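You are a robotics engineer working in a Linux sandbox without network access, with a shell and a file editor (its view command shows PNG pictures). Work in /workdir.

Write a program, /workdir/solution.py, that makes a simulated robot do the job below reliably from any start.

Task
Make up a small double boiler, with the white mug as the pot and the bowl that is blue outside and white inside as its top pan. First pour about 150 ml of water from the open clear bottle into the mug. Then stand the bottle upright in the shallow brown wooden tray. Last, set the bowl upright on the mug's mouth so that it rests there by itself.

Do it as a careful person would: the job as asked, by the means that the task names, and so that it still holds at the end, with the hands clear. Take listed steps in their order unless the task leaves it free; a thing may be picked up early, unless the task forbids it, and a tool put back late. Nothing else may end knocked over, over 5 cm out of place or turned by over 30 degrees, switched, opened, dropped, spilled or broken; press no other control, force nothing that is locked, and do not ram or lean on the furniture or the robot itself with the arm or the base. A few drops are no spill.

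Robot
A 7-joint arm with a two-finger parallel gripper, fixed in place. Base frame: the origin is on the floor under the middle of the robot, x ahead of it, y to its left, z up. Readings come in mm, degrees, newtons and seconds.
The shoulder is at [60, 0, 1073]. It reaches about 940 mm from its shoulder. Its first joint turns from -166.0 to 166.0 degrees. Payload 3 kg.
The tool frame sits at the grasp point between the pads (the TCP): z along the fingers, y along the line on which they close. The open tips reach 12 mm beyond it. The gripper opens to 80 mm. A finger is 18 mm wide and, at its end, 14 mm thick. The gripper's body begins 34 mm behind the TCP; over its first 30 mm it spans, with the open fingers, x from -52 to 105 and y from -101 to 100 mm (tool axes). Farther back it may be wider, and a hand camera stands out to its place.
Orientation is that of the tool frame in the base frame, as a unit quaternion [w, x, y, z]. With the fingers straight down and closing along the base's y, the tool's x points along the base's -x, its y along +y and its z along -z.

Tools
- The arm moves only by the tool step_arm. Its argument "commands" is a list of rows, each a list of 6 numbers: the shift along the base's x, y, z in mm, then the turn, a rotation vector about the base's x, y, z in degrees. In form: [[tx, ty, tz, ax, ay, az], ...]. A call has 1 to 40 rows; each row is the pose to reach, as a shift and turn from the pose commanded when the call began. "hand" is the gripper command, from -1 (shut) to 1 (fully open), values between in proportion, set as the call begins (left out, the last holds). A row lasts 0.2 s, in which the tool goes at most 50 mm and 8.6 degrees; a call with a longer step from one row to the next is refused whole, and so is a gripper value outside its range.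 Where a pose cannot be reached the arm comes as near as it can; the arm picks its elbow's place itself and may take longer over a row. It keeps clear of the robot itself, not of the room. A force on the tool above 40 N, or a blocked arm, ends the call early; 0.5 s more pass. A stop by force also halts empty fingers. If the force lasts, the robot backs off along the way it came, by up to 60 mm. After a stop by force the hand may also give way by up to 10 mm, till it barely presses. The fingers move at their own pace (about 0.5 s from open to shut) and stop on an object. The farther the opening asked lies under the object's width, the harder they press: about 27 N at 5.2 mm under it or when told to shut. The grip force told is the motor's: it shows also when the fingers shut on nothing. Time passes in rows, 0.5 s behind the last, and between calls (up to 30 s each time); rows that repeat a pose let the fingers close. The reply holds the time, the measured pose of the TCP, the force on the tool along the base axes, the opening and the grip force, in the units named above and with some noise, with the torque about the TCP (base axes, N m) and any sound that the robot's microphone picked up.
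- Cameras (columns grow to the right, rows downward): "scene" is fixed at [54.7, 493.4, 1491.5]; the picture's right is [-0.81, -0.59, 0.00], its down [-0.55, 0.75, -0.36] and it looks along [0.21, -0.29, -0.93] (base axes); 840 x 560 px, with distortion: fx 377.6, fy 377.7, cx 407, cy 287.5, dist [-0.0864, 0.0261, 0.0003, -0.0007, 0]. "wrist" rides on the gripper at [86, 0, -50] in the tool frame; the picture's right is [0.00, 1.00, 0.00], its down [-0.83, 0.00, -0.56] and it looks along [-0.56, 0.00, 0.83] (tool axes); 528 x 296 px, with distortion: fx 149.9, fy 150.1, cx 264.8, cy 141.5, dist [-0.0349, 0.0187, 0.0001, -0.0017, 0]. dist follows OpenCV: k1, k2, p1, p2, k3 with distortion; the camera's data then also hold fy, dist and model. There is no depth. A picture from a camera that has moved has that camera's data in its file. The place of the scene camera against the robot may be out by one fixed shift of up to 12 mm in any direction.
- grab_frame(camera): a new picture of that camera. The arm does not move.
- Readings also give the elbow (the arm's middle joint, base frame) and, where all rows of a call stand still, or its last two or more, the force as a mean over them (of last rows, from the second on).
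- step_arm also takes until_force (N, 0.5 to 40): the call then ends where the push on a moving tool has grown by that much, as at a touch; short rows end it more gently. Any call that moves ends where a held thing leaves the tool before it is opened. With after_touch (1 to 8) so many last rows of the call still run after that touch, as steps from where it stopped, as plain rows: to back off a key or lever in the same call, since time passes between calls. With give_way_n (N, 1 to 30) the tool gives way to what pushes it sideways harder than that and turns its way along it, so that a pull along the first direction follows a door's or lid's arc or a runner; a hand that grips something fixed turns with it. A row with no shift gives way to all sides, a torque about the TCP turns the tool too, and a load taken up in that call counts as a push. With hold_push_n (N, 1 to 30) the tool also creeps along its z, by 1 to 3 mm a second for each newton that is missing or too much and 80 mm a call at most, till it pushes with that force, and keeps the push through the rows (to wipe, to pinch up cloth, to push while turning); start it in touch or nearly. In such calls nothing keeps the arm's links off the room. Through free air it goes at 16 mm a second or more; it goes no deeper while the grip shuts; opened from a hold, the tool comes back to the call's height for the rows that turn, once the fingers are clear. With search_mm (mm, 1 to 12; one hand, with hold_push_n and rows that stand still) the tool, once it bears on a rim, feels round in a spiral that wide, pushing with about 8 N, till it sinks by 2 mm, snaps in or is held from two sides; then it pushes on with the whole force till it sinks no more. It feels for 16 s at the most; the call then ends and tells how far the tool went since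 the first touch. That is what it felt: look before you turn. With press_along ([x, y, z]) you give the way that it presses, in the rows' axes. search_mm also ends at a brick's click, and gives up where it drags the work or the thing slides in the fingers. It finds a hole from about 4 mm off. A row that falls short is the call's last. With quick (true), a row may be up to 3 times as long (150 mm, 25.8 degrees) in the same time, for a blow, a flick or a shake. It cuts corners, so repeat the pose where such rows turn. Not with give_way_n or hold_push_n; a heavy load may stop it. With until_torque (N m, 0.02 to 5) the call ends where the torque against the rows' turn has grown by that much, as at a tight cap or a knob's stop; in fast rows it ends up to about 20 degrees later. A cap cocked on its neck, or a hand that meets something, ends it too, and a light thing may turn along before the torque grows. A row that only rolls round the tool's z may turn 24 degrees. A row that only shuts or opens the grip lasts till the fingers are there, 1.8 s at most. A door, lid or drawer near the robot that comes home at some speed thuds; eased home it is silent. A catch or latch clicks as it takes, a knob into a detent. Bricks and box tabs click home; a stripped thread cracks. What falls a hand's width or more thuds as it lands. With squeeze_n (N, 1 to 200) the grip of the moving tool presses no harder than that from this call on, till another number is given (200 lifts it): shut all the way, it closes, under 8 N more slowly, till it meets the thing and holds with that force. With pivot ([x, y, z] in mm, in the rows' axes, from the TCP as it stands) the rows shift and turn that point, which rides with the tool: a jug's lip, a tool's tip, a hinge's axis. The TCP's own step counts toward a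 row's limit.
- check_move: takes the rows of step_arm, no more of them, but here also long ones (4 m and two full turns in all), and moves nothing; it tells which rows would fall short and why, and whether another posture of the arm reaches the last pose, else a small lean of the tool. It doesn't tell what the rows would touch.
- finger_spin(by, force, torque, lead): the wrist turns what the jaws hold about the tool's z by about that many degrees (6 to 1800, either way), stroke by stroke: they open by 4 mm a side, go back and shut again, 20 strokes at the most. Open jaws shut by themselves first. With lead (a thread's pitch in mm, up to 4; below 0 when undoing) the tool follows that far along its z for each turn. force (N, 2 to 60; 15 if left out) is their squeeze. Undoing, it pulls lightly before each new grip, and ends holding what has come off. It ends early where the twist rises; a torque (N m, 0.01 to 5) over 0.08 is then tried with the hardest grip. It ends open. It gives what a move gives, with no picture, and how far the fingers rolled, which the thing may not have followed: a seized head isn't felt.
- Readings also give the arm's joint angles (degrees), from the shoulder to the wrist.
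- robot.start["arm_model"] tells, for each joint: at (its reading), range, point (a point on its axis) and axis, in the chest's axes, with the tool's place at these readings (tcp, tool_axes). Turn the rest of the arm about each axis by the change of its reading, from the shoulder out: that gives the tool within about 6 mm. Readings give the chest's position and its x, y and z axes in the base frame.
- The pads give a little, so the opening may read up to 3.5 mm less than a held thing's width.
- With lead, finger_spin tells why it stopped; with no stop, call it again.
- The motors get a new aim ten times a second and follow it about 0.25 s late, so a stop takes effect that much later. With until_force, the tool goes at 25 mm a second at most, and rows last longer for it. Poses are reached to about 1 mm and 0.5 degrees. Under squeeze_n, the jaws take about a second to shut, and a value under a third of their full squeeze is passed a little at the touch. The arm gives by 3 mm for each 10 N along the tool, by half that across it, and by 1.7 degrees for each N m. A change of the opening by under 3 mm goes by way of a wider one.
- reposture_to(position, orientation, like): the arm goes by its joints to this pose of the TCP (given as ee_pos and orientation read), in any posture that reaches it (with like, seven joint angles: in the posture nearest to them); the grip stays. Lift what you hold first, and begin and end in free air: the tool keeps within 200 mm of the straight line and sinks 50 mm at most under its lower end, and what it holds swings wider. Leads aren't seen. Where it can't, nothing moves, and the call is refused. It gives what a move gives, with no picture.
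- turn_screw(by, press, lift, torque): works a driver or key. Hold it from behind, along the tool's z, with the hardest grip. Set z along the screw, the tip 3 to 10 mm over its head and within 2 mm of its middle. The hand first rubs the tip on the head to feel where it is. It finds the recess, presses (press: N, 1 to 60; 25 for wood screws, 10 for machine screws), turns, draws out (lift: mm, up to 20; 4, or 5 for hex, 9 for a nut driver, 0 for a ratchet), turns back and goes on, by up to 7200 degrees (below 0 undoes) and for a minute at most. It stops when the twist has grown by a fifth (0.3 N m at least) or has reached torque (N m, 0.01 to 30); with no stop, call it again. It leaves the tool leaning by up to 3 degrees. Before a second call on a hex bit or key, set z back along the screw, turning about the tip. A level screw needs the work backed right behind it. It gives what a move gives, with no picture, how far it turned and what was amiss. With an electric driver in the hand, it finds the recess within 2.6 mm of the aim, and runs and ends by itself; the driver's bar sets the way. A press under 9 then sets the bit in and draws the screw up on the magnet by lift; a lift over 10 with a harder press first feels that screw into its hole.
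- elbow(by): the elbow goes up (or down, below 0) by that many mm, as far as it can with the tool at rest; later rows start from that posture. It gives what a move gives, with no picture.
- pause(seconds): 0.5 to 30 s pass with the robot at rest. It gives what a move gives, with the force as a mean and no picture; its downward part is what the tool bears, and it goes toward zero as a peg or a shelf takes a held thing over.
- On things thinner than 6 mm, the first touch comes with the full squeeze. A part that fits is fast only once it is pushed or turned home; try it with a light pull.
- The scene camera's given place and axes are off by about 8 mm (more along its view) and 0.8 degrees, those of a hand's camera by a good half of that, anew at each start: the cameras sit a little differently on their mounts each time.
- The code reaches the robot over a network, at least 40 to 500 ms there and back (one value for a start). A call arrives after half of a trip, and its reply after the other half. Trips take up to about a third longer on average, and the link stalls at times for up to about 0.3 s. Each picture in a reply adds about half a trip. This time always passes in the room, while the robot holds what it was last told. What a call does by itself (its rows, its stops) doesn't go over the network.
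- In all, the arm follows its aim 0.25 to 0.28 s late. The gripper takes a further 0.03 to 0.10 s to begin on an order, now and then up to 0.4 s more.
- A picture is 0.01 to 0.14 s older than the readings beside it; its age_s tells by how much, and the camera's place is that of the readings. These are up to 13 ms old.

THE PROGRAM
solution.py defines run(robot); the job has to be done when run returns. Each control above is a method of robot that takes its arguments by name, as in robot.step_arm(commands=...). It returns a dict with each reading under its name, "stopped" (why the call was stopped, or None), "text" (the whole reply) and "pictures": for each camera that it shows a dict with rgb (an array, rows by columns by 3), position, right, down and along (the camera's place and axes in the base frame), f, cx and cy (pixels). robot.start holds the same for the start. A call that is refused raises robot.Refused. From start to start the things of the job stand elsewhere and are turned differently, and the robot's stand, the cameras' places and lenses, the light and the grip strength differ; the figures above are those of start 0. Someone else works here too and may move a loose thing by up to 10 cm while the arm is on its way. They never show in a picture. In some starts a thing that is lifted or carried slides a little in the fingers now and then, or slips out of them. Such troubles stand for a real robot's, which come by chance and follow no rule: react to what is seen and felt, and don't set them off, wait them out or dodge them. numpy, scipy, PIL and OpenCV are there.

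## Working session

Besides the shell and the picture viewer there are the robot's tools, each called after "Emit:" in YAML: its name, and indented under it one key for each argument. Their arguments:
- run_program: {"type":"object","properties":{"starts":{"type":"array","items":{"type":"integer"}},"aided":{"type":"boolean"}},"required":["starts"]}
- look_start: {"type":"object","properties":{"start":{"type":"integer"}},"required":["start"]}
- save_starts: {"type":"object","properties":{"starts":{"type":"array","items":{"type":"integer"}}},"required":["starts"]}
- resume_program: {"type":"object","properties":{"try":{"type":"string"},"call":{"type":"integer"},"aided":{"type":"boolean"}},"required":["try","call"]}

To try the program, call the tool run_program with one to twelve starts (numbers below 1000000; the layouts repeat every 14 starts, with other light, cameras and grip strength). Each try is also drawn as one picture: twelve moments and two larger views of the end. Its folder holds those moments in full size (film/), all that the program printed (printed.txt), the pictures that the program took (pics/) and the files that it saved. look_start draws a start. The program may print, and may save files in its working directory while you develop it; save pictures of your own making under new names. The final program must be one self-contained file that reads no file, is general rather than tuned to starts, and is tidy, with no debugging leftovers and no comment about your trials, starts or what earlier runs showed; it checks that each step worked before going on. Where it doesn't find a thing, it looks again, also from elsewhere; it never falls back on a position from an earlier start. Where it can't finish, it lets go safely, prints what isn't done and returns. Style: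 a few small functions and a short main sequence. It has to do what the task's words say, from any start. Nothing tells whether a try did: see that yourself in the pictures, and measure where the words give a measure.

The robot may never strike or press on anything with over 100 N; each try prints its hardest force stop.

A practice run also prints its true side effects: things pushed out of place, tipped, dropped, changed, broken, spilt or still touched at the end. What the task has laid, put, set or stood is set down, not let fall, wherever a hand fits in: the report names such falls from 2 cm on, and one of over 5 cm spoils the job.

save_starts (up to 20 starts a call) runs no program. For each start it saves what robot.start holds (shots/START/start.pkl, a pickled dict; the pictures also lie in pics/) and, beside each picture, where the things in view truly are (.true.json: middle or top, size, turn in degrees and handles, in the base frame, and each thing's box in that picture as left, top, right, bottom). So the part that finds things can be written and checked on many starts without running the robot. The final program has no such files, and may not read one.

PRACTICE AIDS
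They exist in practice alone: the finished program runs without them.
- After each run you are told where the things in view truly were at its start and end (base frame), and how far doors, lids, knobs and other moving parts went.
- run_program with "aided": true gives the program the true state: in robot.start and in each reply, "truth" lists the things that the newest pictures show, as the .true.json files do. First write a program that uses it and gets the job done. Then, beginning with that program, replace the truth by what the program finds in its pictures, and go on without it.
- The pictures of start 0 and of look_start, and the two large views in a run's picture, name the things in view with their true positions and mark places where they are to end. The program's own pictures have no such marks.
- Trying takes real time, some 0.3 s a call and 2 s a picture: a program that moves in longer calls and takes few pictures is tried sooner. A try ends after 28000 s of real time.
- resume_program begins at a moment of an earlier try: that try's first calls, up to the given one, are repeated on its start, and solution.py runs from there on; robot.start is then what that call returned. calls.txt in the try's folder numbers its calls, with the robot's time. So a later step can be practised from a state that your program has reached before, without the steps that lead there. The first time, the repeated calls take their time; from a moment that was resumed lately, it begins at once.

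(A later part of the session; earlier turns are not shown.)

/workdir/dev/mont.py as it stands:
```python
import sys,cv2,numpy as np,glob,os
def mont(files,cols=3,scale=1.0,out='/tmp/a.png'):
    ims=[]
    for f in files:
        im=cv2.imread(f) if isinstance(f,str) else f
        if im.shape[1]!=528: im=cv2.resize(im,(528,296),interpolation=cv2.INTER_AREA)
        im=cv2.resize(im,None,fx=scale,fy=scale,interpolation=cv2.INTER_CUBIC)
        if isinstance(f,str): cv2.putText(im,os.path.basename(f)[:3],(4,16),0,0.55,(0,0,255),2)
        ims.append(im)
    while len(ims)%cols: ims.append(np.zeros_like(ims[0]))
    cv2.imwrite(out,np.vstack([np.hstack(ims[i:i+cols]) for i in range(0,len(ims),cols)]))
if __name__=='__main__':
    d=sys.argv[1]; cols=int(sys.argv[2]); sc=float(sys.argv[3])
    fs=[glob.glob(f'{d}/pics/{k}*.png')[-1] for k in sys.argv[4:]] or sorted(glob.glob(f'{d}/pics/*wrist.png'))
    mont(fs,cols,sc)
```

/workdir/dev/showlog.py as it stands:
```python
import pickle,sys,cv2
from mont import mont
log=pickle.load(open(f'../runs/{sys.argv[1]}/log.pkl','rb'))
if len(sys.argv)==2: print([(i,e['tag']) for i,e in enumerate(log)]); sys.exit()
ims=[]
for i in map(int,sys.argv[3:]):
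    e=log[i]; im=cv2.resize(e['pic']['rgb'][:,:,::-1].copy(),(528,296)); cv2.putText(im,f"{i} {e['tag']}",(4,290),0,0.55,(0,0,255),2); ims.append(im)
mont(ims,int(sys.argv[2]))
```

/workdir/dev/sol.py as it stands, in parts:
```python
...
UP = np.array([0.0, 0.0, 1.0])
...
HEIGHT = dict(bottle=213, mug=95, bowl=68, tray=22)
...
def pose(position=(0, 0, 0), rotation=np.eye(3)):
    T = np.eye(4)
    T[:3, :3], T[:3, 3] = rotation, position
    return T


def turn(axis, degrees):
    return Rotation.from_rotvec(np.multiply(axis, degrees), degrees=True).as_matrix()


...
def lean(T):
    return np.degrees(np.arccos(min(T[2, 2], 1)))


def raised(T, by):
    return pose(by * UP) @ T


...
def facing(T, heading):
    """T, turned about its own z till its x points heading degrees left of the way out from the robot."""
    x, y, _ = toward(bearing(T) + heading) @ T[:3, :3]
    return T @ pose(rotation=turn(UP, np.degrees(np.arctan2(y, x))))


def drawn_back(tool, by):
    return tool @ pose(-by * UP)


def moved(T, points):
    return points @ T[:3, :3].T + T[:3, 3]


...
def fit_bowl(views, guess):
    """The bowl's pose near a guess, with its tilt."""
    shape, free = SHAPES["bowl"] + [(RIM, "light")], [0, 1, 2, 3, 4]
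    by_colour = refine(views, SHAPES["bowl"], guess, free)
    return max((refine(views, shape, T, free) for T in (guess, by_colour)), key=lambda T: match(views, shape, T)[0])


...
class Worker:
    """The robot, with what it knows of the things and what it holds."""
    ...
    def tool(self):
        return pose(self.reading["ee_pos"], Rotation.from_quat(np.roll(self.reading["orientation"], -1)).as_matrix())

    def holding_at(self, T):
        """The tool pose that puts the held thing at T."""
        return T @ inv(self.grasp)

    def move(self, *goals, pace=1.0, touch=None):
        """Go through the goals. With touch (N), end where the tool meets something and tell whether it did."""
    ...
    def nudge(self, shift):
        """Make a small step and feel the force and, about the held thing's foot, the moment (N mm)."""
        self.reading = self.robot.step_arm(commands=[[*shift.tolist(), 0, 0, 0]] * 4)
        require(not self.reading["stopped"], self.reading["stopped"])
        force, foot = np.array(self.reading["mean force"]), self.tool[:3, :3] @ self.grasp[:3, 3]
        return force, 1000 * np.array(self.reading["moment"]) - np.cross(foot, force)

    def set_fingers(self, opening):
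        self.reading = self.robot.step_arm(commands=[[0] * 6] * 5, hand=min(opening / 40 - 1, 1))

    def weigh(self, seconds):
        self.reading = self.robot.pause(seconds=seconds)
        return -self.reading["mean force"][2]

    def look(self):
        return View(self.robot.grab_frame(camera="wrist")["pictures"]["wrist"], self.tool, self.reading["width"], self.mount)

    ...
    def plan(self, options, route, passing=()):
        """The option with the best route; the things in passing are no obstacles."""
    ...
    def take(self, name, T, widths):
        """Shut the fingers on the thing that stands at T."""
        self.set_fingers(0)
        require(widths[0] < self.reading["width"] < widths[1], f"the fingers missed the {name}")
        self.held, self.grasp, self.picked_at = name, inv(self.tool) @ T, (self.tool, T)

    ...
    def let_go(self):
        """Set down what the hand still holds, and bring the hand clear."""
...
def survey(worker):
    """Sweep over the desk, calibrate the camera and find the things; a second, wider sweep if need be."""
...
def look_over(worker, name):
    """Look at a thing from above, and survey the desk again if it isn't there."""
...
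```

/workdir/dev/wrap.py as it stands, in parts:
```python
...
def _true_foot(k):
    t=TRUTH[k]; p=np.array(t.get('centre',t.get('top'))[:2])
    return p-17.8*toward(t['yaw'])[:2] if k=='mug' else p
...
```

```bash
cd /workdir/dev; python showlog.py 012_start25 3 23 24 25 28 32 33 34 38 39 40 41 46; cd ..; echo; grep -v '^ *$' runs/012_start20/printed.txt | awk '/weigh 3/{p=1} /bowl fit/{if(p)print; p=0} p' | cut -c1-120 | head -90
```

```text
  weigh 3 3.18 
    nudge [-0.  -0.  -0.8] [336.8 520.3 895.4] [ 0.1  0.1 -3.6] 
    nudge [-0.  -0.  -0.8] [337.5 519.9 894. ] [-0.2  0.1 -3.3] 
    nudge [-0.  -0.  -0.8] [337.4 520.  892.8] [-0.1 -0.1 -3.3] 
    nudge [-0.  -0.  -0.8] [337.4 520.  892.8] [-0.1  0.2 -3.5] 
    nudge [-0.  -0.  -0.8] [337.4 520.  892.3] [-0.3  0.  -2.9] 
    nudge [-0.  -0.  -0.8] [337.3 520.2 892.1] [-0.3 -0.1 -0.9] [-52.  21.] w 10.2
    nudge [-0.  -0.  -0.8] [336.8 520.6 891.5] [-1.1  1.2  1. ] [-43.   5.] w 10.1
    nudge [ 0.8 -0.1 -0. ] [336.9 520.5 891.4] [-0.9  1.2  1.2] [-42.   9.] w 10.1
    nudge [ 0.8 -0.2 -0. ] [338.7 519.8 890.3] [ 0.3  0.4 -2.5] 
    nudge [-0.  -0.  -0.8] [338.8 520.  889.8] [ 0.6  0.6 -1.9] 
    nudge [-0.  -0.  -0.8] [338.8 519.9 889.8] [ 0.4  0.6 -1.8] 
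    nudge [-0.  -0.  -0.8] [339.1 520.1 889. ] [ 0.7  0.5 -1.3] 
    nudge [-0.  -0.  -0.8] [339.3 520.1 887.5] [ 0.5  0.4 -1.6] 
    nudge [-0.  -0.  -0.8] [338.6 520.3 886.7] [ 1.3  0.2 -1.9] 
    nudge [-0.  -0.  -0.8] [338.3 520.1 886.4] [ 0.8  0.5 -1.3] 
    nudge [-0.  -0.  -0.8] [338.3 520.1 886.4] [ 0.3  0.8 -0.7] [-26. -10.] w 9.5
    nudge [-0.  -0.  -0.8] [337.9 520.  885.4] [-0.2  1.7  0. ] [ -7. -21.] w 9.6
    nudge [ 0.2  0.8 -0. ] [338.2 520.9 884.8] [-0.2  0.6 -0.6] [  8. -11.] w 9.6
    nudge [-0.  -0.  -0.8] [337.8 521.2 883.9] [-0.1  1.7  0.1] [-24. -22.] w 9.5
    nudge [ 0.6  0.5 -0. ] [338.8 521.1 884.3] [-1.8  1.   0.3] [ 12. -15.] w 9.5
    nudge [-0.5  0.6 -0. ] [338.8 521.1 884.2] [-1.8  1.5  0.5] [  6. -18.] w 9.5
    nudge [-0.2  0.8 -0. ] [338.9 522.4 884.1] [-1.4  0.5 -0.5] [26. -2.] w 9.5
    nudge [-0.  -0.  -0.8] [338.4 522.6 883.2] [-1.2  1.2  0.5] [ -6. -19.] w 9.5
    nudge [ 0.2  0.8 -0. ] [338.5 523.5 882.9] [-1.   0.5 -1. ] 
    nudge [-0.  -0.  -0.8] [338.5 523.6 882.9] [-0.7  0.3 -1. ] 
    nudge [-0.  -0.  -0.8] [341.  524.1 884.8] [1.6 1.1 4.3] [ -9. -16.] w 5.2
    nudge [ 0.4  0.7 -0. ] [340.9 524.1 884.9] [1.8 1.1 4. ] [-10. -16.] w 5.4
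    nudge [ 0.4  0.7 -0. ] [341.2 525.5 884.5] [ 0.2 -0.3  4.9] [-12. -18.] w 5.4
    nudge [ 0.4  0.7 -0. ] [341.1 525.6 884.5] [ 0.7 -0.3  4.5] [ -6. -23.] w 5.4
    nudge [ 0.2  0.8 -0. ] [341.4 526.3 884.4] [ 0.2 -1.8  5.1] [-18.  -9.] w 5.4
    nudge [ 0.7  0.4 -0. ] [341.4 526.4 884.4] [ 0.3 -2.   5.2] [-12.  -1.] w 5.4
      bowl fit 0.67 foot [400.2 477.8 833.1] lean 9.6
  weigh 3 3.23 
    nudge [-0.  -0.  -0.8] [445.2 422.5 894.1] [-0.1  0.1 -3.3] 
    nudge [-0.  -0.  -0.8] [444.8 421.6 893.2] [-0.1  0.1 -3.3] 
    nudge [-0.  -0.  -0.8] [445.7 421.4 892.1] [-0.1  0.1 -3.3] 
    nudge [-0.  -0.  -0.8] [445.7 421.5 892.1] [ 0.2  0.2 -3.1] 
    nudge [-0.  -0.  -0.8] [445.7 421.5 891.1] [-0.2 -0.1 -3.3] 
    nudge [-0.  -0.  -0.8] [445.5 421.6 890.7] [ 0.1  0.1 -3.1] 
    nudge [-0.  -0.  -0.8] [445.6 421.6 889.8] [ 0.  -0.1 -2.4] 
    nudge [-0.  -0.  -0.8] [445.7 421.5 889.7] [ 0.1 -0.7 -0.7] [ 25. -22.] w 11.7
    nudge [-0.  -0.  -0.8] [445.9 421.3 889.4] [ 0.  -0.8  2.1] [ 32. -23.] w 11.6
    nudge [-0.7  0.5 -0. ] [445.2 421.7 889.5] [ 1.2 -1.1  2.7] [ 16. -23.] w 11.6
    nudge [-0.5  0.7 -0. ] [445.1 422.2 889.6] [ 1.1 -1.6  2.9] [ 17. -27.] w 11.6
    nudge [-0.4  0.7 -0. ] [444.2 423.4 889.4] [ 0.1 -0.6  0.3] [ 13. -41.] w 11.6
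    nudge [-0.2  0.8 -0. ] [443.8 424.3 888.9] [ 0.3  0.1 -1. ] [-23. -36.] w 11.6
    nudge [-0.  -0.  -0.8] [444.1 424.5 888.2] [ 0.6 -0.1  0.8] [-18. -35.] w 11.6
    nudge [ 0.4  0.7 -0. ] [444.2 425.  888.2] [ 0.2 -1.3  0.6] [-17. -33.] w 11.6
    nudge [ 0.4  0.7 -0. ] [444.7 425.6 888.1] [-0.2 -2.5 -0.2] [-28.   9.] w 11.9
    nudge [ 0.8 -0.2 -0. ] [445.7 425.9 887.7] [-1.  -2.  -0.9] [-16.  -3.] w 11.9
    nudge [-0.  -0.  -0.8] [445.6 425.6 887.4] [-0.6 -1.6 -0.9] [-18.  22.] w 11.9
    nudge [-0.  -0.  -0.8] [445.7 425.9 886.9] [ 0.2 -2.   0.4] [-6.  8.] w 11.9
      bowl fit 0.73 foot [396.4 482.9 833.7] lean 8.4
  weigh 3 3.12 
    nudge [-0.  -0.  -0.8] [332.1 504.9 899. ] [ 0.2 -0.  -3. ] 
    nudge [-0.  -0.  -0.8] [332.4 504.8 898.1] [-0.1  0.2 -3.5] 
    nudge [-0.  -0.  -0.8] [332.4 504.8 898. ] [-0.1  0.  -3.2] 
    nudge [-0.  -0.  -0.8] [332.  504.4 896.5] [ 0.1 -0.1 -3.1] 
    nudge [-0.  -0.  -0.8] [332.  504.4 896.5] [ 0.1 -0.1 -3.3] 
    nudge [-0.  -0.  -0.8] [331.7 504.6 896.3] [-0.3 -0.3 -0.5] [-33.  18.] w 3.2
    nudge [-0.  -0.  -0.8] [331.4 504.7 896.1] [-0.6  0.1  2.1] [-28.   3.] w 3.2
    nudge [ 0.8 -0.1 -0. ] [332.3 505.4 895.9] [-1.6 -0.2  2.5] [-29.  -3.] w 3.2
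    nudge [ 0.8  0.1 -0. ] [332.5 505.4 895.9] [-2.  -0.1  3.3] [-35.   4.] w 3.2
    nudge [ 0.8 -0.1 -0. ] [333.8 505.2 895.4] [-0.7  0.6  1.4] [-30.  -9.] w 3.2
    nudge [ 0.8  0.2 -0. ] [334.8 504.7 895.4] [-1.   0.6  0.4] [-32. -15.] w 3.2
    nudge [ 0.7  0.3 -0. ] [335.8 505.5 894.6] [-0.3  0.4  0.6] [ -4. -23.] w 3.2
    nudge [ 0.1  0.8 -0. ] [335.8 505.4 894.9] [ 0.  -0.1 -1.9] 
    nudge [-0.  -0.  -0.8] [336.1 506.5 894.6] [ 0.1 -0.1 -0.6] [17. 17.] w 3.2
    nudge [-0.  -0.  -0.8] [336.1 506.4 894. ] [-0.8 -0.1  1. ] [27. 21.] w 3.2
    nudge [-0.6 -0.5  0. ] [335.4 505.9 894.1] [-0.3  1.4  2.4] [  1. -19.] w 3.2
    nudge [-0.1  0.8 -0. ] [335.8 506.7 893.7] [-0.7 -0.4  2. ] [18. -1.] w 3.3
    nudge [-0.8  0.  -0. ] [334.8 506.8 893.8] [ 0.5 -0.4  1. ] [-5. -9.] w 3.2
      bowl fit 0.73 foot [400.6 480.8 833.3] lean 6.4
  weigh 3 3.36 
    nudge [-0.  -0.  -0.8] [444.4 424.1 888.3] [-0.  -0.  -3.3] 
    nudge [-0.  -0.  -0.8] [444.4 424.3 886.5] [ 0.  -0.4 -3.6] 
    nudge [-0.  -0.  -0.8] [444.1 423.3 885.6] [-0.2 -0.1 -3.2] 
    nudge [-0.  -0.  -0.8] [444.3 424.3 884.7] [ 0. -0. -3.] 
    nudge [-0.  -0.  -0.8] [445.4 424.1 884.3] [ 0.2 -0.2 -1.7] 
    nudge [-0.  -0.  -0.8] [445.4 424.  884.3] [ 0.2  0.3 -1.5] 
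    nudge [-0.  -0.  -0.8] [444.9 424.  884.1] [ 1.7 -0.7  2.4] [ 27. -32.] w 11.7
    nudge [-0.5  0.6 -0. ] [444.1 423.9 884. ] [-0.  -0.2  0.1] [  7. -35.] w 12.0
    nudge [-0.2  0.8 -0. ] [443.8 424.8 883.5] [ 0.7 -0.6 -0.1] [  7. -31.] w 11.4
    nudge [-0.2  0.8 -0. ] [443.3 426.  883.2] [ 0.1 -0.5 -0.6] [  6. -36.] w 11.4
    nudge [-0.  -0.  -0.8] [443.4 425.8 883. ] [ 0.1 -0.3 -0.5] [ -9. -28.] w 11.4
    nudge [-0.  -0.  -0.8] [443.7 426.4 881.9] [ 0.2 -0.5 -0.3] [ -5. -24.] w 11.3
    nudge [ 0.2  0.8 -0. ] [444.  427.4 881.5] [ 0.4 -0.3 -1.8] 
    nudge [-0.  -0.  -0.8] [444.1 427.3 881.2] [ 0.1 -0.1 -1. ] [-17. -40.] w 11.3
    nudge [-0.  -0.  -0.8] [444.5 427.1 880.4] [ 1.  -0.5  0.5] [-34. -30.] w 11.5
```

View /tmp/a.png

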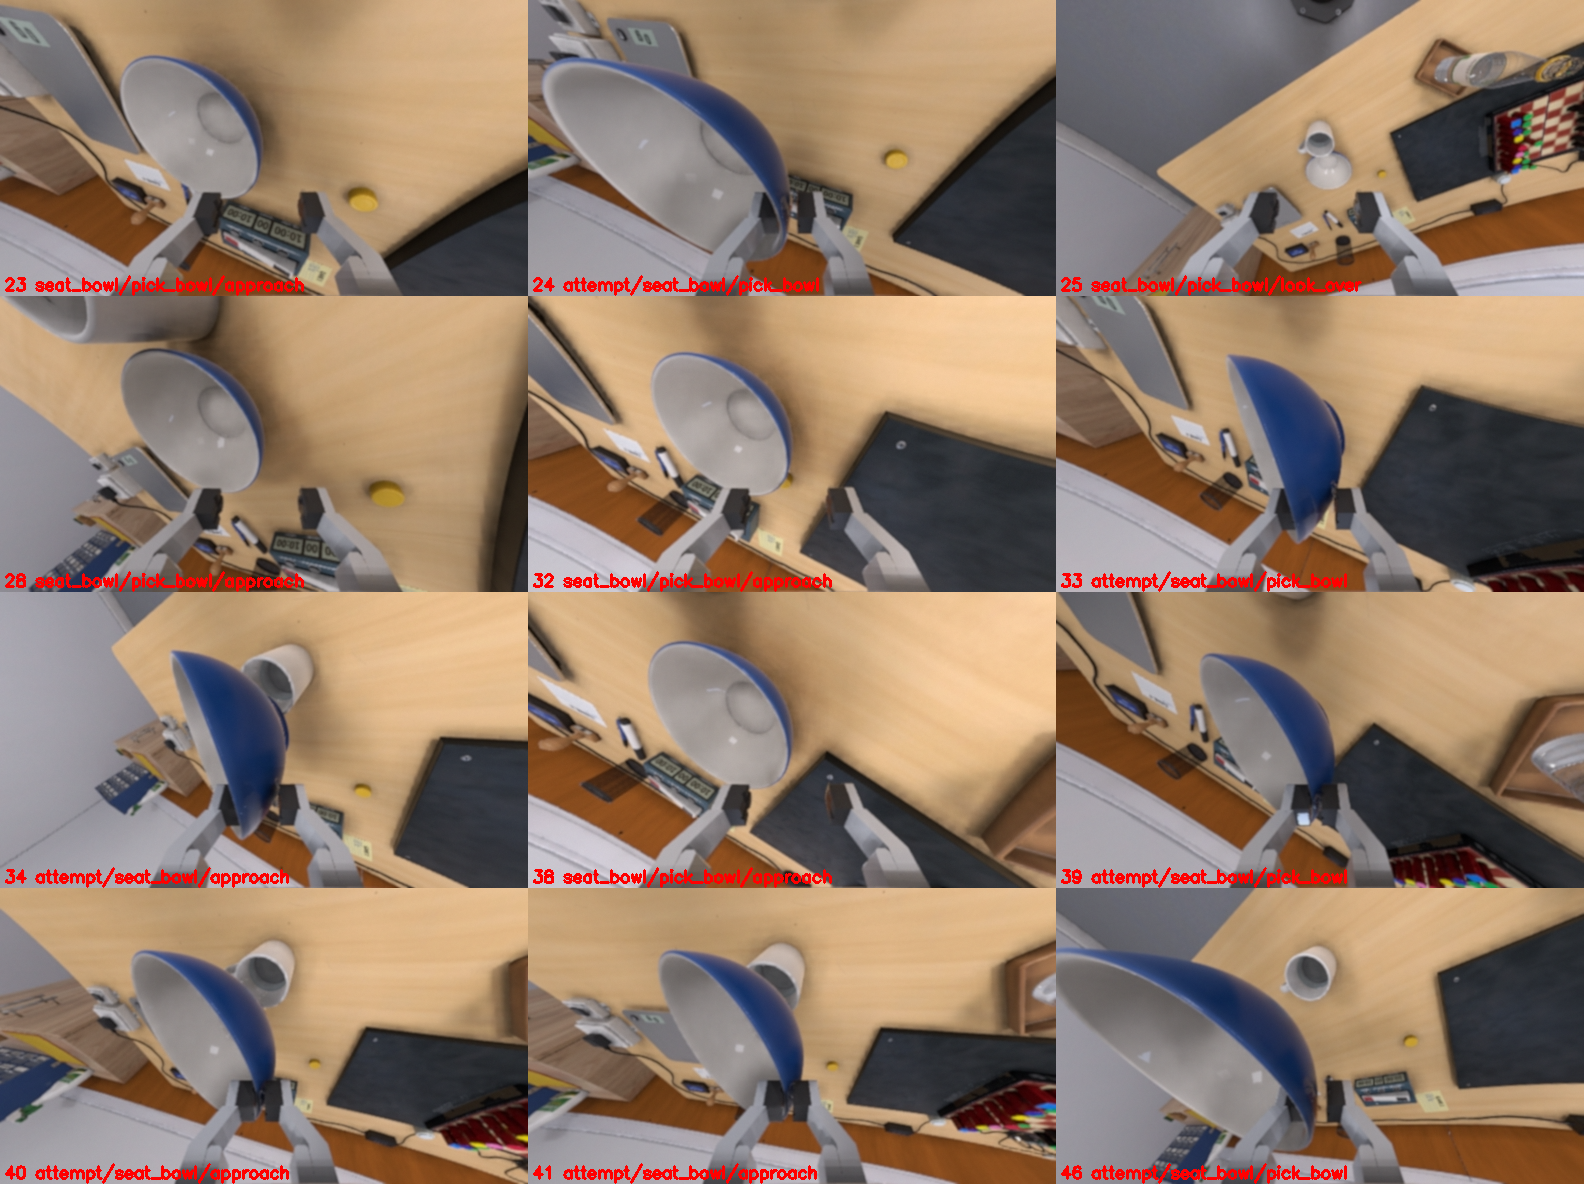

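```bash
cd /workdir/dev
cat > mkexp0.py <<'EOF'
import sys
src=open('sol.py').read()+open('wrap.py').read()+open(sys.argv[1]).read()+'''
def _run(robot): experiment(Worker(robot))
'''
open('../solution.py','w').write(src)
EOF
cat > e3.py <<'EOF'
import builtins
QUIET=[False]
def print(*a,**k):
    if not QUIET[0]: builtins.print(*a,**k)
say=builtins.print
def grip_of(side,hand,lean_,depth):
    rotation = turn([0, 1, 0], lean_) @ np.array([[0, hand, 0], [hand, 0, 0], [0, 0, -1]])
    r=np.interp(depth,[0,15,25],[73.5,70.9,67.5])
    return pose(rotation=turn(UP, side)) @ pose([r, 0, HEIGHT["bowl"]-depth*0.94], rotation)
def rep(w,tag,guess=None):
    v=w.look(); t=TRUTH['bowl']; g=fit_bowl([v],v.tool@w.grasp if guess is None else guess)
    out=(w.tool-g)[:3,3]*(1,1,0); out/=norm(out); n=np.degrees([g[:3,2]@out,g[:3,2]@np.cross(UP,out)])
    say(f"   {tag:8s} true {np.array(t['centre'])-(*_true_foot('mug'),867)} tilt {t['tilt']:2d} | seen n(out,side) {n} inhand {moved(inv(v.tool)@g,34*UP)} w {w.reading['width']} ff {w.reading['finger_force']} toolz {w.tool[2,3]:.1f}")
    if w.held: w.grasp=inv(v.tool)@g
    return g
def feel(w,weight):
    step, heights = -0.8 * UP, []
    for i in range(40):
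        force, moment = w.nudge(step)
        support, step = force[2] + weight, -0.8 * UP
        if support > 3:
            heights.append(w.tool[2, 3])
            bears_at = np.cross(UP, moment) / support
            sunk = heights[0] - heights[-1] > 1.2
            if norm(bears_at) < 16 and (sunk or len(heights) > 7): break
            step = -0.8 * bears_at / norm(bears_at)
    say('   feel n',i,'heights',np.array(heights)-heights[0],'F',force)
def experiment(w):
    QUIET[0]=True
    survey(w); look_over(w,'mug'); look_over(w,'bowl'); w.set_fingers(48)
    bowl=w.things['bowl']
    for k,(lean_,depth) in enumerate(VARIANTS):
        say('variant',lean_,depth)
        try:
            def route(o):
                grip=facing(bowl,0)@grip_of(*o,lean_,depth); near=drawn_back(grip,60)
                return [raised(near,100),near,grip,raised(grip,140 if bowl[2,3]<790 else 35)]
            if k==0 or bowl[2,3]<790: o=w.plan([(s,h) for s in range(105,256,15) for h in (1,-1)],route,['bowl'])
            else: o=(side,o[1])
            r=route(o)
            if k==0: w.move(*r[:2])
            else: w.move(r[1])
            w.move(r[2],pace=0.3,touch=6)
            w.take('bowl',facing(bowl,o[0]),(1,25)); rep(w,'shut')
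            w.move(r[3],pace=0.5); rep(w,'lifted')
            def route2(side):
                seat = w.holding_at(raised(facing(w.things["mug"], side), HEIGHT["mug"]))
                return [raised(seat, 45), raised(seat, 20), raised(seat, 4), drawn_back(seat, 75)]
            side=w.plan(range(60,301,15),route2,['mug']) if k==0 else o[0]+(15 if k%2 else -15)
            w.move(*route2(side)[(k>0):2]); rep(w,'over')
            w.move(route2(side)[2],pace=0.1,touch=2); weight=w.weigh(2)
            for rnd in range(3):
                feel(w,weight); g=rep(w,'felt')
                if lean(g)<2.5: break
                ax=np.cross(g[:3,2],UP); lev=pose(moved(g,24*UP)-24*UP,turn(ax/norm(ax),lean(g))@g[:3,:3])
                w.move(w.holding_at(raised(lev,0.5)),pace=0.1); rep(w,'levelled')
            g=w.tool@w.grasp; w.set_fingers(w.reading['width']+7); w.set_fingers(48); w.held=None; g=rep(w,'open',g)
            w.move(drawn_back(w.tool,60),pace=0.4); bowl=w.things['bowl']=rep(w,'back',g)
        except Trouble as e:
            say('   trouble',e); w.let_go(); look_over(w,'bowl'); bowl=w.things['bowl']; w.set_fingers(48)
VARIANTS=[(20,15),(20,15),(12,15),(12,15),(20,22),(20,22),(28,22),(28,22),(12,8),(12,8),(20,27),(30,27)]
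EOF
python mkexp0.py e3.py
```

```text
(no output)
```

Emit:
run_program:
  starts: [20]
  aided: true

```text
start 20: the program ran to its end; ended at 883 s after 569 calls; force stops 0; side effects: none; picture: runs/013_start20/film.png
truly, at the start (base frame, mm): water bottle middle [618.0, 578.0, 846.0], turned -177.0 degrees; mug middle [418.0, 480.0, 787.0], turned 0.0 degrees; piece tray top [6.0, 403.0, 745.0], turned -87.0 degrees; bowl middle [470.0, 680.0, 774.0], turned 0.0 degrees
truly, at the end (base frame, mm): water bottle middle [618.0, 578.0, 846.0], turned -177.0 degrees; mug middle [420.0, 473.0, 787.0], turned 3.0 degrees; piece tray top [6.0, 403.0, 745.0], turned -87.0 degrees; bowl middle [405.0, 473.0, 869.0], turned -16.0 degrees; lid middle [280.0, 750.0, 746.0], turned 0.0 degrees; piece tray middle [6.0, 403.0, 751.0], turned -87.0 degrees; clock start key middle [355.0, 886.0, 787.0], slid to -0.0 (shut 0.0, open 2.0); clock minutes key middle [400.0, 886.0, 787.0], slid to -0.0 (shut 0.0, open 2.0); clock clear key middle [445.0, 886.0, 787.0], slid to -0.0 (shut 0.0, open 2.0); clock rocker middle [399.0, 913.0, 787.0], turned to 6.0 degrees (shut -6.0, open 6.0); chess clock middle [400.0, 920.0, 764.0], turned 0.0 degrees
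truly, parts that move: clock start key slides from 0 (shut) to 2 (open) mm: -0 at the start, -0 to -0 on the way, -0 at the end; clock minutes key slides from 0 (shut) to 2 (open) mm: -0 at the start, -0 to -0 on the way, -0 at the end; clock clear key slides from 0 (shut) to 2 (open) mm: -0 at the start, -0 to -0 on the way, -0 at the end; clock rocker turns from -6 (shut) to 6 (open) degrees: 6 at the start, 6 to 6 on the way, 6 at the end; clock battery lid turns from 0 (shut) to 110 (open) degrees: -0 at the start, -0 to -0 on the way, -0 at the end
[-2.   0.7] inhand [  9.1 -54.7  31.7] w 10.8 ff 23.3 toolz 886.0
   feel n 18 heights [ 0.   0.   0.1 -0.1  0.3  0.2  0.1  0.4  0.3  0.2  0.3  0.3  0.2  0.3  0.2  0.2  0.3  0.1  0. ] F [-1.1  2.9  2.1]
   felt     true [ 2.8 -5.1  2. ] tilt  8 | seen n(out,side) [-2.7 -1. ] inhand [  6.8 -54.8  37.4] w 10.8 ff 23.0 toolz 885.7
   levelled true [ 1.8 -2.8  2. ] tilt  5 | seen n(out,side) [-1.8 -1.1] inhand [  7.1 -53.5  39.4] w 10.7 ff 22.8 toolz 882.5
   feel n 8 heights [ 0.  -0.1 -0.2 -0.4 -0.5 -0.6 -0.4 -0.2] F [-2.5  1.2  2.8]
   felt     true [ 3.8 -2.1  1. ] tilt  5 | seen n(out,side) [-1.4 -1.2] inhand [  6.8 -53.9  38.5] w 10.7 ff 22.9 toolz 881.8
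   open     true [ 0.8 -0.1  0. ] tilt  3 | seen n(out,side) [-3.7 -0.6] inhand [ -2.4 -45.2  42. ] w 47.6 ff 0.2 toolz 882.1
   back     true [ 0.8 -0.1  0. ] tilt  3 | seen n(out,side) [-3.3 -1.3] inhand [ -0.5 -45.9 100.5] w 47.6 ff 0.1 toolz 932.6
variant 30 27
   shut     true [ 0.8 -0.1  0. ] tilt  3 | seen n(out,side) [-3.2 -0.7] inhand [ -2.1 -55.   40.3] w 10.6 ff 23.2 toolz 878.8
   lifted   true [-0.2  3.9 29. ] tilt 10 | seen n(out,side) [-7.9  0.3] inhand [  0.5 -50.7  42.5] w 10.7 ff 23.1 toolz 915.6
   over     true [-6.2  9.9 11. ] tilt  8 | seen n(out,side) [-8.9 -0.7] inhand [ -2.2 -42.5  51. ] w 9.6 ff 23.3 toolz 895.7
   feel n 34 heights [  0.   -0.3  -0.2  -0.3  -0.5  -0.4  -1.2  -9.6 -10.1 -10.2 -11.1 -11.1] F [ 0.3 -0.3  0.4]
   felt     true [-2.2  0.6  0. ] tilt 10 | seen n(out,side) [ -2.6 -12.5] inhand [  1.  -50.5  58.1] w 6.3 ff 22.8 toolz 862.0
   levelled true [-4.2 -2.4  4. ] tilt 21 | seen n(out,side) [ 2.1 -1.6] inhand [  4.3 -54.4  57.1] w 5.8 ff 22.7 toolz 858.0
   feel n 21 heights [ 0.  -0.1 -0.3 -0.7 -0.6 -0.7 -2.  -2.2 -2.2 -2.6 -3.4 -3.4 -4.1 -4.3 -4.7 -4.6] F [-1.1  1.   0.6]
   felt     true [ 3.8 -0.1  3. ] tilt 24 | seen n(out,side) [ 5.2 -3.1] inhand [  3.2 -60.8  56.6] w 4.9 ff 22.9 toolz 852.8
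   levelled true [ 5.8 -2.1  5. ] tilt 21 | seen n(out,side) [-0.2  0.2] inhand [  5.  -59.1  55.1] w 4.9 ff 23.7 toolz 859.9
   feel n 10 heights [ 0.   0.  -0.1 -0.1 -0.1 -0.8 -0.8 -0.6] F [-0.6  0.1  0. ]
   felt     true [3.8 0.9 2. ] tilt 21 | seen n(out,side) [-0.1  0.3] inhand [  5.3 -57.4  53.5] w 4.7 ff 22.6 toolz 857.1
   open     true [2.8 0.9 2. ] tilt 22 | seen n(out,side) [-1.  0.] inhand [  5.6 -59.2  54. ] w 47.9 ff 0.0 toolz 856.4
   back     true [2.8 0.9 2. ] tilt 22 | seen n(out,side) [7.1 6.5] inhand [ -1.2 -43.8 112.3] w 47.9 ff 0.2 toolz 899.1
```

```bash
cd /workdir; grep -v '^ *$' runs/013_start20/printed.txt | cut -c1-200
```

```text
variant 20 15
   shut     true [ 69.8 199.  -92. ] tilt  2 | seen n(out,side) [1.  0.2] inhand [ -2.9 -60.6  41.7] w 11.7 ff 22.6 toolz 794.0
   lifted   true [ 67.8 200.   49. ] tilt  2 | seen n(out,side) [2.  0.3] inhand [ -3.1 -63.1  43.1] w 11.6 ff 23.0 toolz 933.8
   over     true [-2.2  1.  21. ] tilt  0 | seen n(out,side) [-1.1  0.3] inhand [ -3.  -61.4  42.7] w 11.6 ff 23.2 toolz 909.0
   feel n 27 heights [ 0.   0.  -0.6 -0.5 -1.4 -1.5 -2.  -2.  -2.  -2.2 -2.2 -3.1 -3.2 -3.4 -3.2 -3.3 -3.3] F [ 0.5 -0.3 -0.2]
   felt     true [ 0.8 -1.   1. ] tilt  3 | seen n(out,side) [ 2.1 -0.3] inhand [ -2.7 -62.8  41.5] w 11.4 ff 23.1 toolz 885.5
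   open     true [-1.2  2.   0. ] tilt 11 | seen n(out,side) [ 9.1 -2.9] inhand [ -4.4 -59.   40.6] w 48.0 ff 0.1 toolz 884.7
   back     true [-1.2  2.   0. ] tilt 11 | seen n(out,side) [ 9.2 -4.1] inhand [ -3.7 -58.5 100.5] w 48.0 ff 0.0 toolz 941.3
variant 20 15
   shut     true [-0.2  2.   1. ] tilt 11 | seen n(out,side) [ 9.6 -3. ] inhand [ -3.1 -60.7  42.3] w 11.5 ff 23.3 toolz 875.3
   lifted   true [ 0.8  3.  37. ] tilt 12 | seen n(out,side) [10.5 -3.1] inhand [ -3.3 -60.3  42.3] w 11.5 ff 23.1 toolz 910.3
   over     true [-1.2  0.  13. ] tilt  1 | seen n(out,side) [-0.9 -0. ] inhand [ -4.4 -58.6  51. ] w 4.9 ff 22.9 toolz 908.4
   feel n 20 heights [ 0.   0.  -0.2 -1.2 -1.4 -1.4 -2.1 -2.6 -2.8 -2.6 -2.3] F [0.  0.9 0.1]
   felt     true [ 0.8 -1.   1. ] tilt  3 | seen n(out,side) [ 1.3 -1.1] inhand [ -3.2 -56.9  47.4] w 4.7 ff 23.0 toolz 893.5
   open     true [-1.2  2.   0. ] tilt 10 | seen n(out,side) [ 7.8 -5.1] inhand [ -5.2 -56.7  47.4] w 48.2 ff 0.0 toolz 891.3
   back     true [-1.2  2.   0. ] tilt 10 | seen n(out,side) [ 7.4 -6. ] inhand [ -2.9 -55.4 105.7] w 48.2 ff 0.1 toolz 947.6
variant 12 15
   shut     true [-3.2  3.3  0. ] tilt 11 | seen n(out,side) [ 9.6 -5. ] inhand [ -3.8 -66.9  34.9] w 11.3 ff 23.6 toolz 877.7
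   lifted   true [-1.2  4.  25. ] tilt  6 | seen n(out,side) [ 7.1 -9.2] inhand [ -0.4 -68.9  49.1] w 11.3 ff 22.7 toolz 913.2
   over     true [-6.2  8.  26. ] tilt  6 | seen n(out,side) [-0.5  3.9] inhand [ -2.6 -72.1  47.9] w 11.3 ff 23.3 toolz 921.5
   feel n 14 heights [ 0.  -0.1 -1.4 -1.9] F [-0.7  0.  -0.3]
   felt     true [-8.2  8.   2. ] tilt  1 | seen n(out,side) [-1.9  0.2] inhand [ -4.7 -67.3  45.8] w 10.8 ff 23.2 toolz 893.9
   open     true [-9.2  8.   2. ] tilt  0 | seen n(out,side) [-1.1  0.4] inhand [ -4.6 -62.9  42.5] w 47.9 ff 0.1 toolz 893.9
   back     true [-9.2  8.   2. ] tilt  0 | seen n(out,side) [-0.8 -0.8] inhand [ -3.  -62.7 101.5] w 47.9 ff 0.1 toolz 951.7
variant 12 15
   shut     true [-8.2  9.   2. ] tilt  0 | seen n(out,side) [-0.7 -0.3] inhand [ -3.7 -65.4  33.9] w 11.4 ff 22.8 toolz 889.0
   lifted   true [-10.2  14.   27. ] tilt  8 | seen n(out,side) [-5.5 -1.6] inhand [ -2.9 -63.   39.6] w 10.6 ff 22.5 toolz 923.2
   over     true [-1.2  2.  19. ] tilt  3 | seen n(out,side) [-2.9  1.1] inhand [ -5.2 -61.   42.1] w 10.6 ff 23.0 toolz 909.1
   feel n 16 heights [ 0.   0.1 -1.9 -1.9 -2.  -3. ] F [-0.9  0.   1. ]
   felt     true [ 0.8 -1.   1. ] tilt  3 | seen n(out,side) [ 1.4 -1.1] inhand [ -4.5 -61.2  39.9] w 10.3 ff 22.9 toolz 885.4
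   open     true [-1.2  2.   0. ] tilt 10 | seen n(out,side) [ 7. -6.] inhand [ -6.4 -57.2  41.1] w 47.5 ff 0.0 toolz 885.4
   back     true [-1.2  2.   0. ] tilt 10 | seen n(out,side) [ 7.1 -6.5] inhand [ -5.4 -58.9  99.4] w 47.5 ff 0.1 toolz 939.9
variant 20 22
   shut     true [-1.2  2.3  0. ] tilt 10 | seen n(out,side) [ 7.4 -5.5] inhand [ -3.  -60.6  33.8] w 9.9 ff 22.9 toolz 869.7
   lifted   true [-2.2  4.3 36. ] tilt 11 | seen n(out,side) [ 7.9 -6. ] inhand [ -2.9 -60.4  33.5] w 9.9 ff 22.8 toolz 904.9
   over     true [-2.2 -0.7 22. ] tilt  1 | seen n(out,side) [-0.4  0.1] inhand [ -3.2 -60.   33.7] w 9.9 ff 22.9 toolz 900.4
   feel n 22 heights [ 0.  -0.1 -1.5 -1.3 -1.3 -2.5 -2.7 -3.1 -3.1 -2.8 -2.8 -2.6 -2.7 -2.4] F [-2.  -0.9  1. ]
   felt     true [-0.2 -0.7  1. ] tilt  3 | seen n(out,side) [ 1.5 -0.8] inhand [ -2.5 -61.4  33.8] w 9.8 ff 23.1 toolz 878.0
   open     true [-1.2  1.3  0. ] tilt  7 | seen n(out,side) [ 4.9 -3.4] inhand [ -3.4 -59.8  36.3] w 48.5 ff 0.0 toolz 878.3
   back     true [-1.2  1.3  0. ] tilt  7 | seen n(out,side) [ 5.2 -3.6] inhand [ -2.2 -60.3  92.2] w 48.5 ff 0.0 toolz 931.5
variant 20 22
   shut     true [-0.2  2.9  0. ] tilt  8 | seen n(out,side) [ 5.5 -3.7] inhand [ -2.  -60.8  34.2] w 10.1 ff 22.7 toolz 872.6
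   lifted   true [-0.2  2.9 37. ] tilt  8 | seen n(out,side) [ 6.  -4.1] inhand [ -2.1 -61.3  34.9] w 10.1 ff 22.7 toolz 908.8
   over     true [-5.2 -0.1 22. ] tilt  1 | seen n(out,side) [-0.4  0.8] inhand [ -2.4 -59.3  33.4] w 10.1 ff 22.8 toolz 901.2
   feel n 9 heights [ 0.  -0.4 -1.5] F [-0.3 -0.6  0.2]
   felt     true [ 0.8 -0.1  1. ] tilt  3 | seen n(out,side) [ 1.4 -0.5] inhand [ -2.4 -61.   33.4] w 10.0 ff 22.8 toolz 878.6
   open     true [-2.2  1.9  0. ] tilt  9 | seen n(out,side) [ 5.7 -4.1] inhand [ -5.3 -57.   35.2] w 48.4 ff 0.0 toolz 877.8
   back     true [-2.2  1.9  0. ] tilt  9 | seen n(out,side) [ 7.1 -4.9] inhand [ -2.9 -58.4  92.1] w 48.4 ff 0.2 toolz 933.3
variant 28 22
   shut     true [-2.2  1.9  0. ] tilt  9 | seen n(out,side) [ 7.6 -3.7] inhand [ -1.3 -56.2  44. ] w 11.1 ff 22.8 toolz 870.7
   lifted   true [-2.2  0.9 38. ] tilt 10 | seen n(out,side) [ 8.3 -3.8] inhand [ -1.5 -56.5  43.6] w 11.1 ff 23.1 toolz 908.0
   over     true [-4.2 -0.1 22. ] tilt  1 | seen n(out,side) [0.2 0.2] inhand [ -1.3 -56.1  43.3] w 11.1 ff 23.0 toolz 901.4
   feel n 28 heights [ 0.   0.   0.1  0.   0.   0.2  0.1 -0.6 -1.4 -3.  -5.5 -9. ] F [-1.2  0.8 -0.3]
   felt     true [ 0.8 -2.1  1. ] tilt  8 | seen n(out,side) [ 3.6 -2.1] inhand [ -3.4 -58.6  42. ] w 10.2 ff 23.1 toolz 873.0
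   levelled true [ 2.8 -4.1  2. ] tilt  5 | seen n(out,side) [ 1.9 -1. ] inhand [ -1.9 -59.4  39.2] w 9.7 ff 22.6 toolz 876.7
   feel n 8 heights [ 0.  -0.1 -0.1 -0.3 -0.2 -0.1 -0.1 -0.1] F [-1.  -2.6  0.3]
   felt     true [ 3.8 -2.1  2. ] tilt  6 | seen n(out,side) [ 3.  -1.7] inhand [ -1.  -59.5  38.4] w 9.6 ff 23.3 toolz 875.2
   levelled true [ 3.8 -1.1  2. ] tilt  3 | seen n(out,side) [ 0.5 -0.2] inhand [ -0.2 -60.2  37.8] w 9.6 ff 22.4 toolz 878.8
   feel n 12 heights [ 0.   0.1 -0.1  0.2  0.  -0.1 -0.1 -0.2 -0.1 -0.3 -0.3 -0.1] F [-0.1 -1.   0. ]
   felt     true [ 0.8 -0.1  1. ] tilt  4 | seen n(out,side) [ 0.8 -0.2] inhand [  0.4 -60.2  37.5] w 9.6 ff 23.3 toolz 878.2
   open     true [-1.2  0.9 -1. ] tilt  9 | seen n(out,side) [ 3.6 -2.1] inhand [ -0.4 -55.8  41.1] w 48.1 ff 0.0 toolz 877.0
   back     true [-1.2  0.9 -1. ] tilt  9 | seen n(out,side) [ 3.9 -0.1] inhand [ -1.  -56.3  98.2] w 48.1 ff 0.0 toolz 932.5
variant 28 22
   shut     true [-1.2  0.9 -1. ] tilt  9 | seen n(out,side) [ 4.9 -0.9] inhand [ -1.6 -53.2  40.9] w 10.6 ff 22.7 toolz 868.7
   lifted   true [-1.2  1.9 34. ] tilt  9 | seen n(out,side) [ 8.  -0.5] inhand [  1.3 -56.   37.1] w 10.6 ff 22.3 toolz 903.2
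   over     true [-1.2 -4.1 22. ] tilt  2 | seen n(out,side) [-0.   0.2] inhand [  1.3 -54.5  36.4] w 10.6 ff 23.0 toolz 900.4
   feel n 14 heights [ 0.  -2.2 -3.  -3.1] F [-0.2  0.1  0. ]
   felt     true [ 2.8 -3.1  2. ] tilt  6 | seen n(out,side) [ 3.7 -1.1] inhand [  1.  -56.6  33.5] w 10.0 ff 23.2 toolz 875.9
   levelled true [ 2.8 -3.1  2. ] tilt  2 | seen n(out,side) [0.2 0.2] inhand [  1.  -57.2  33.4] w 9.9 ff 22.8 toolz 880.3
   feel n 7 heights [ 0.  -0.2 -0.3 -0.1 -0.1 -0.3 -0.3 -0.2] F [-1.2 -2.3  0.4]
   felt     true [ 3.8 -0.4  2. ] tilt  3 | seen n(out,side) [ 0.4 -0.9] inhand [  1.1 -57.6  33.1] w 9.9 ff 22.8 toolz 879.9
   open     true [-2.2  1.9  0. ] tilt 10 | seen n(out,side) [ 6.3 -3.9] inhand [  0.  -51.6  39. ] w 47.4 ff 0.1 toolz 880.1
   back     true [-2.2  1.9  0. ] tilt 10 | seen n(out,side) [ 8.6 -4.1] inhand [  3.9 -55.7  93.4] w 47.4 ff 0.1 toolz 935.1
variant 12 8
   shut     true [-2.2  1.6  0. ] tilt  9 | seen n(out,side) [ 8.2 -3.1] inhand [ -0.6 -62.8  43. ] w 4.6 ff 22.9 toolz 883.9
   lifted   true [-6.2  1.3 23. ] tilt  4 | seen n(out,side) [ 2.9 -4.8] inhand [  2.  -59.7  49.3] w 3.3 ff 22.7 toolz 916.2
   over     true [-3.2  0.3 22. ] tilt  2 | seen n(out,side) [-1.1  0.1] inhand [ -0.  -60.9  52.7] w 3.3 ff 22.5 toolz 918.3
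   feel n 23 heights [ 0.   0.  -0.1 -0.3 -0.3 -0.1 -0.1 -1.1 -1.1 -2.3 -2.2] F [-2.6  1.   0.5]
   felt     true [-0.2 -0.7  0. ] tilt  1 | seen n(out,side) [ 0.1 -0.1] inhand [  0.1 -60.5  52.2] w 3.3 ff 23.2 toolz 894.9
   open     true [-1.2  0.3  0. ] tilt  1 | seen n(out,side) [-0.5  0.6] inhand [  0.3 -58.2  49.7] w 48.0 ff 0.0 toolz 895.0
   back     true [-1.2  0.3  0. ] tilt  1 | seen n(out,side) [-0.1  0.2] inhand [ -0.5 -57.1 107.3] w 48.0 ff 0.1 toolz 951.0
variant 12 8
   shut     true [-0.2 -0.7  0. ] tilt  1 | seen n(out,side) [-0.7  0.4] inhand [ -0.2 -62.1  43.4] w 4.7 ff 23.0 toolz 894.4
   lifted   true [-6.2  4.3 25. ] tilt  7 | seen n(out,side) [-7.5  1.1] inhand [ -1.1 -59.1  48.3] w 3.5 ff 23.1 toolz 927.2
   over     true [-3.2 -4.7 22. ] tilt  1 | seen n(out,side) [0.2 0.6] inhand [ -2.1 -59.4  48. ] w 3.5 ff 23.3 toolz 915.1
   feel n 17 heights [ 0.   0.1  0.2 -0.2  0.   0.  -1.  -1.  -1.3] F [-1.8 -0.6  2.6]
   felt     true [ 2.8 -2.4  2. ] tilt  2 | seen n(out,side) [ 0.8 -0.8] inhand [ -1.2 -58.   46.6] w 3.5 ff 23.0 toolz 893.6
   open     true [-1.2  1.6  0. ] tilt 13 | seen n(out,side) [ 5.  -7.5] inhand [ -7.2 -48.1  55.3] w 48.3 ff 0.1 toolz 893.8
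   back     true [-1.2  1.6  0. ] tilt 13 | seen n(out,side) [10.6 -7.6] inhand [ -1.7 -54.1 104.8] w 48.3 ff 0.1 toolz 949.1
variant 20 27
   shut     true [-1.2  1.6  0. ] tilt 12 | seen n(out,side) [ 9.9 -5.8] inhand [ -2.7 -60.4  32.8] w 10.2 ff 22.8 toolz 864.3
   lifted   true [-8.2  0.6  7. ] tilt 14 | seen n(out,side) [ 7.3 -1.3] inhand [  7.1 -56.8  32. ] w 11.2 ff 23.1 toolz 897.2
   over     true [-1.2  2.3  2. ] tilt 18 | seen n(out,side) [-0.7 -0.5] inhand [  8.3 -53.8  30.7] w 11.1 ff 23.1 toolz 897.5
   feel n 13 heights [ 0.  -0.6 -1.1 -0.9 -1.2 -1.3 -1.7 -2.5] F [-0.4  1.5  1.2]
   felt     true [ 1.8 -1.4  0. ] tilt 13 | seen n(out,side) [-2.5 -2.1] inhand [  8.9 -53.6  30.9] w 10.8 ff 23.1 toolz 889.3
   levelled true [ 2.8 -1.4  0. ] tilt 10 | seen n(out,side) [-2.   0.7] inhand [  9.1 -54.7  31.7] w 10.8 ff 23.3 toolz 886.0
   feel n 18 heights [ 0.   0.   0.1 -0.1  0.3  0.2  0.1  0.4  0.3  0.2  0.3  0.3  0.2  0.3  0.2  0.2  0.3  0.1  0. ] F [-1.1  2.9  2.1]
   felt     true [ 2.8 -5.1  2. ] tilt  8 | seen n(out,side) [-2.7 -1. ] inhand [  6.8 -54.8  37.4] w 10.8 ff 23.0 toolz 885.7
   levelled true [ 1.8 -2.8  2. ] tilt  5 | seen n(out,side) [-1.8 -1.1] inhand [  7.1 -53.5  39.4] w 10.7 ff 22.8 toolz 882.5
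   feel n 8 heights [ 0.  -0.1 -0.2 -0.4 -0.5 -0.6 -0.4 -0.2] F [-2.5  1.2  2.8]
   felt     true [ 3.8 -2.1  1. ] tilt  5 | seen n(out,side) [-1.4 -1.2] inhand [  6.8 -53.9  38.5] w 10.7 ff 22.9 toolz 881.8
   open     true [ 0.8 -0.1  0. ] tilt  3 | seen n(out,side) [-3.7 -0.6] inhand [ -2.4 -45.2  42. ] w 47.6 ff 0.2 toolz 882.1
   back     true [ 0.8 -0.1  0. ] tilt  3 | seen n(out,side) [-3.3 -1.3] inhand [ -0.5 -45.9 100.5] w 47.6 ff 0.1 toolz 932.6
variant 30 27
   shut     true [ 0.8 -0.1  0. ] tilt  3 | seen n(out,side) [-3.2 -0.7] inhand [ -2.1 -55.   40.3] w 10.6 ff 23.2 toolz 878.8
   lifted   true [-0.2  3.9 29. ] tilt 10 | seen n(out,side) [-7.9  0.3] inhand [  0.5 -50.7  42.5] w 10.7 ff 23.1 toolz 915.6
   over     true [-6.2  9.9 11. ] tilt  8 | seen n(out,side) [-8.9 -0.7] inhand [ -2.2 -42.5  51. ] w 9.6 ff 23.3 toolz 895.7
   feel n 34 heights [  0.   -0.3  -0.2  -0.3  -0.5  -0.4  -1.2  -9.6 -10.1 -10.2 -11.1 -11.1] F [ 0.3 -0.3  0.4]
   felt     true [-2.2  0.6  0. ] tilt 10 | seen n(out,side) [ -2.6 -12.5] inhand [  1.  -50.5  58.1] w 6.3 ff 22.8 toolz 862.0
   levelled true [-4.2 -2.4  4. ] tilt 21 | seen n(out,side) [ 2.1 -1.6] inhand [  4.3 -54.4  57.1] w 5.8 ff 22.7 toolz 858.0
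   feel n 21 heights [ 0.  -0.1 -0.3 -0.7 -0.6 -0.7 -2.  -2.2 -2.2 -2.6 -3.4 -3.4 -4.1 -4.3 -4.7 -4.6] F [-1.1  1.   0.6]
   felt     true [ 3.8 -0.1  3. ] tilt 24 | seen n(out,side) [ 5.2 -3.1] inhand [  3.2 -60.8  56.6] w 4.9 ff 22.9 toolz 852.8
   levelled true [ 5.8 -2.1  5. ] tilt 21 | seen n(out,side) [-0.2  0.2] inhand [  5.  -59.1  55.1] w 4.9 ff 23.7 toolz 859.9
   feel n 10 heights [ 0.   0.  -0.1 -0.1 -0.1 -0.8 -0.8 -0.6] F [-0.6  0.1  0. ]
   felt     true [3.8 0.9 2. ] tilt 21 | seen n(out,side) [-0.1  0.3] inhand [  5.3 -57.4  53.5] w 4.7 ff 22.6 toolz 857.1
   open     true [2.8 0.9 2. ] tilt 22 | seen n(out,side) [-1.  0.] inhand [  5.6 -59.2  54. ] w 47.9 ff 0.0 toolz 856.4
   back     true [2.8 0.9 2. ] tilt 22 | seen n(out,side) [7.1 6.5] inhand [ -1.2 -43.8 112.3] w 47.9 ff 0.2 toolz 899.1
```

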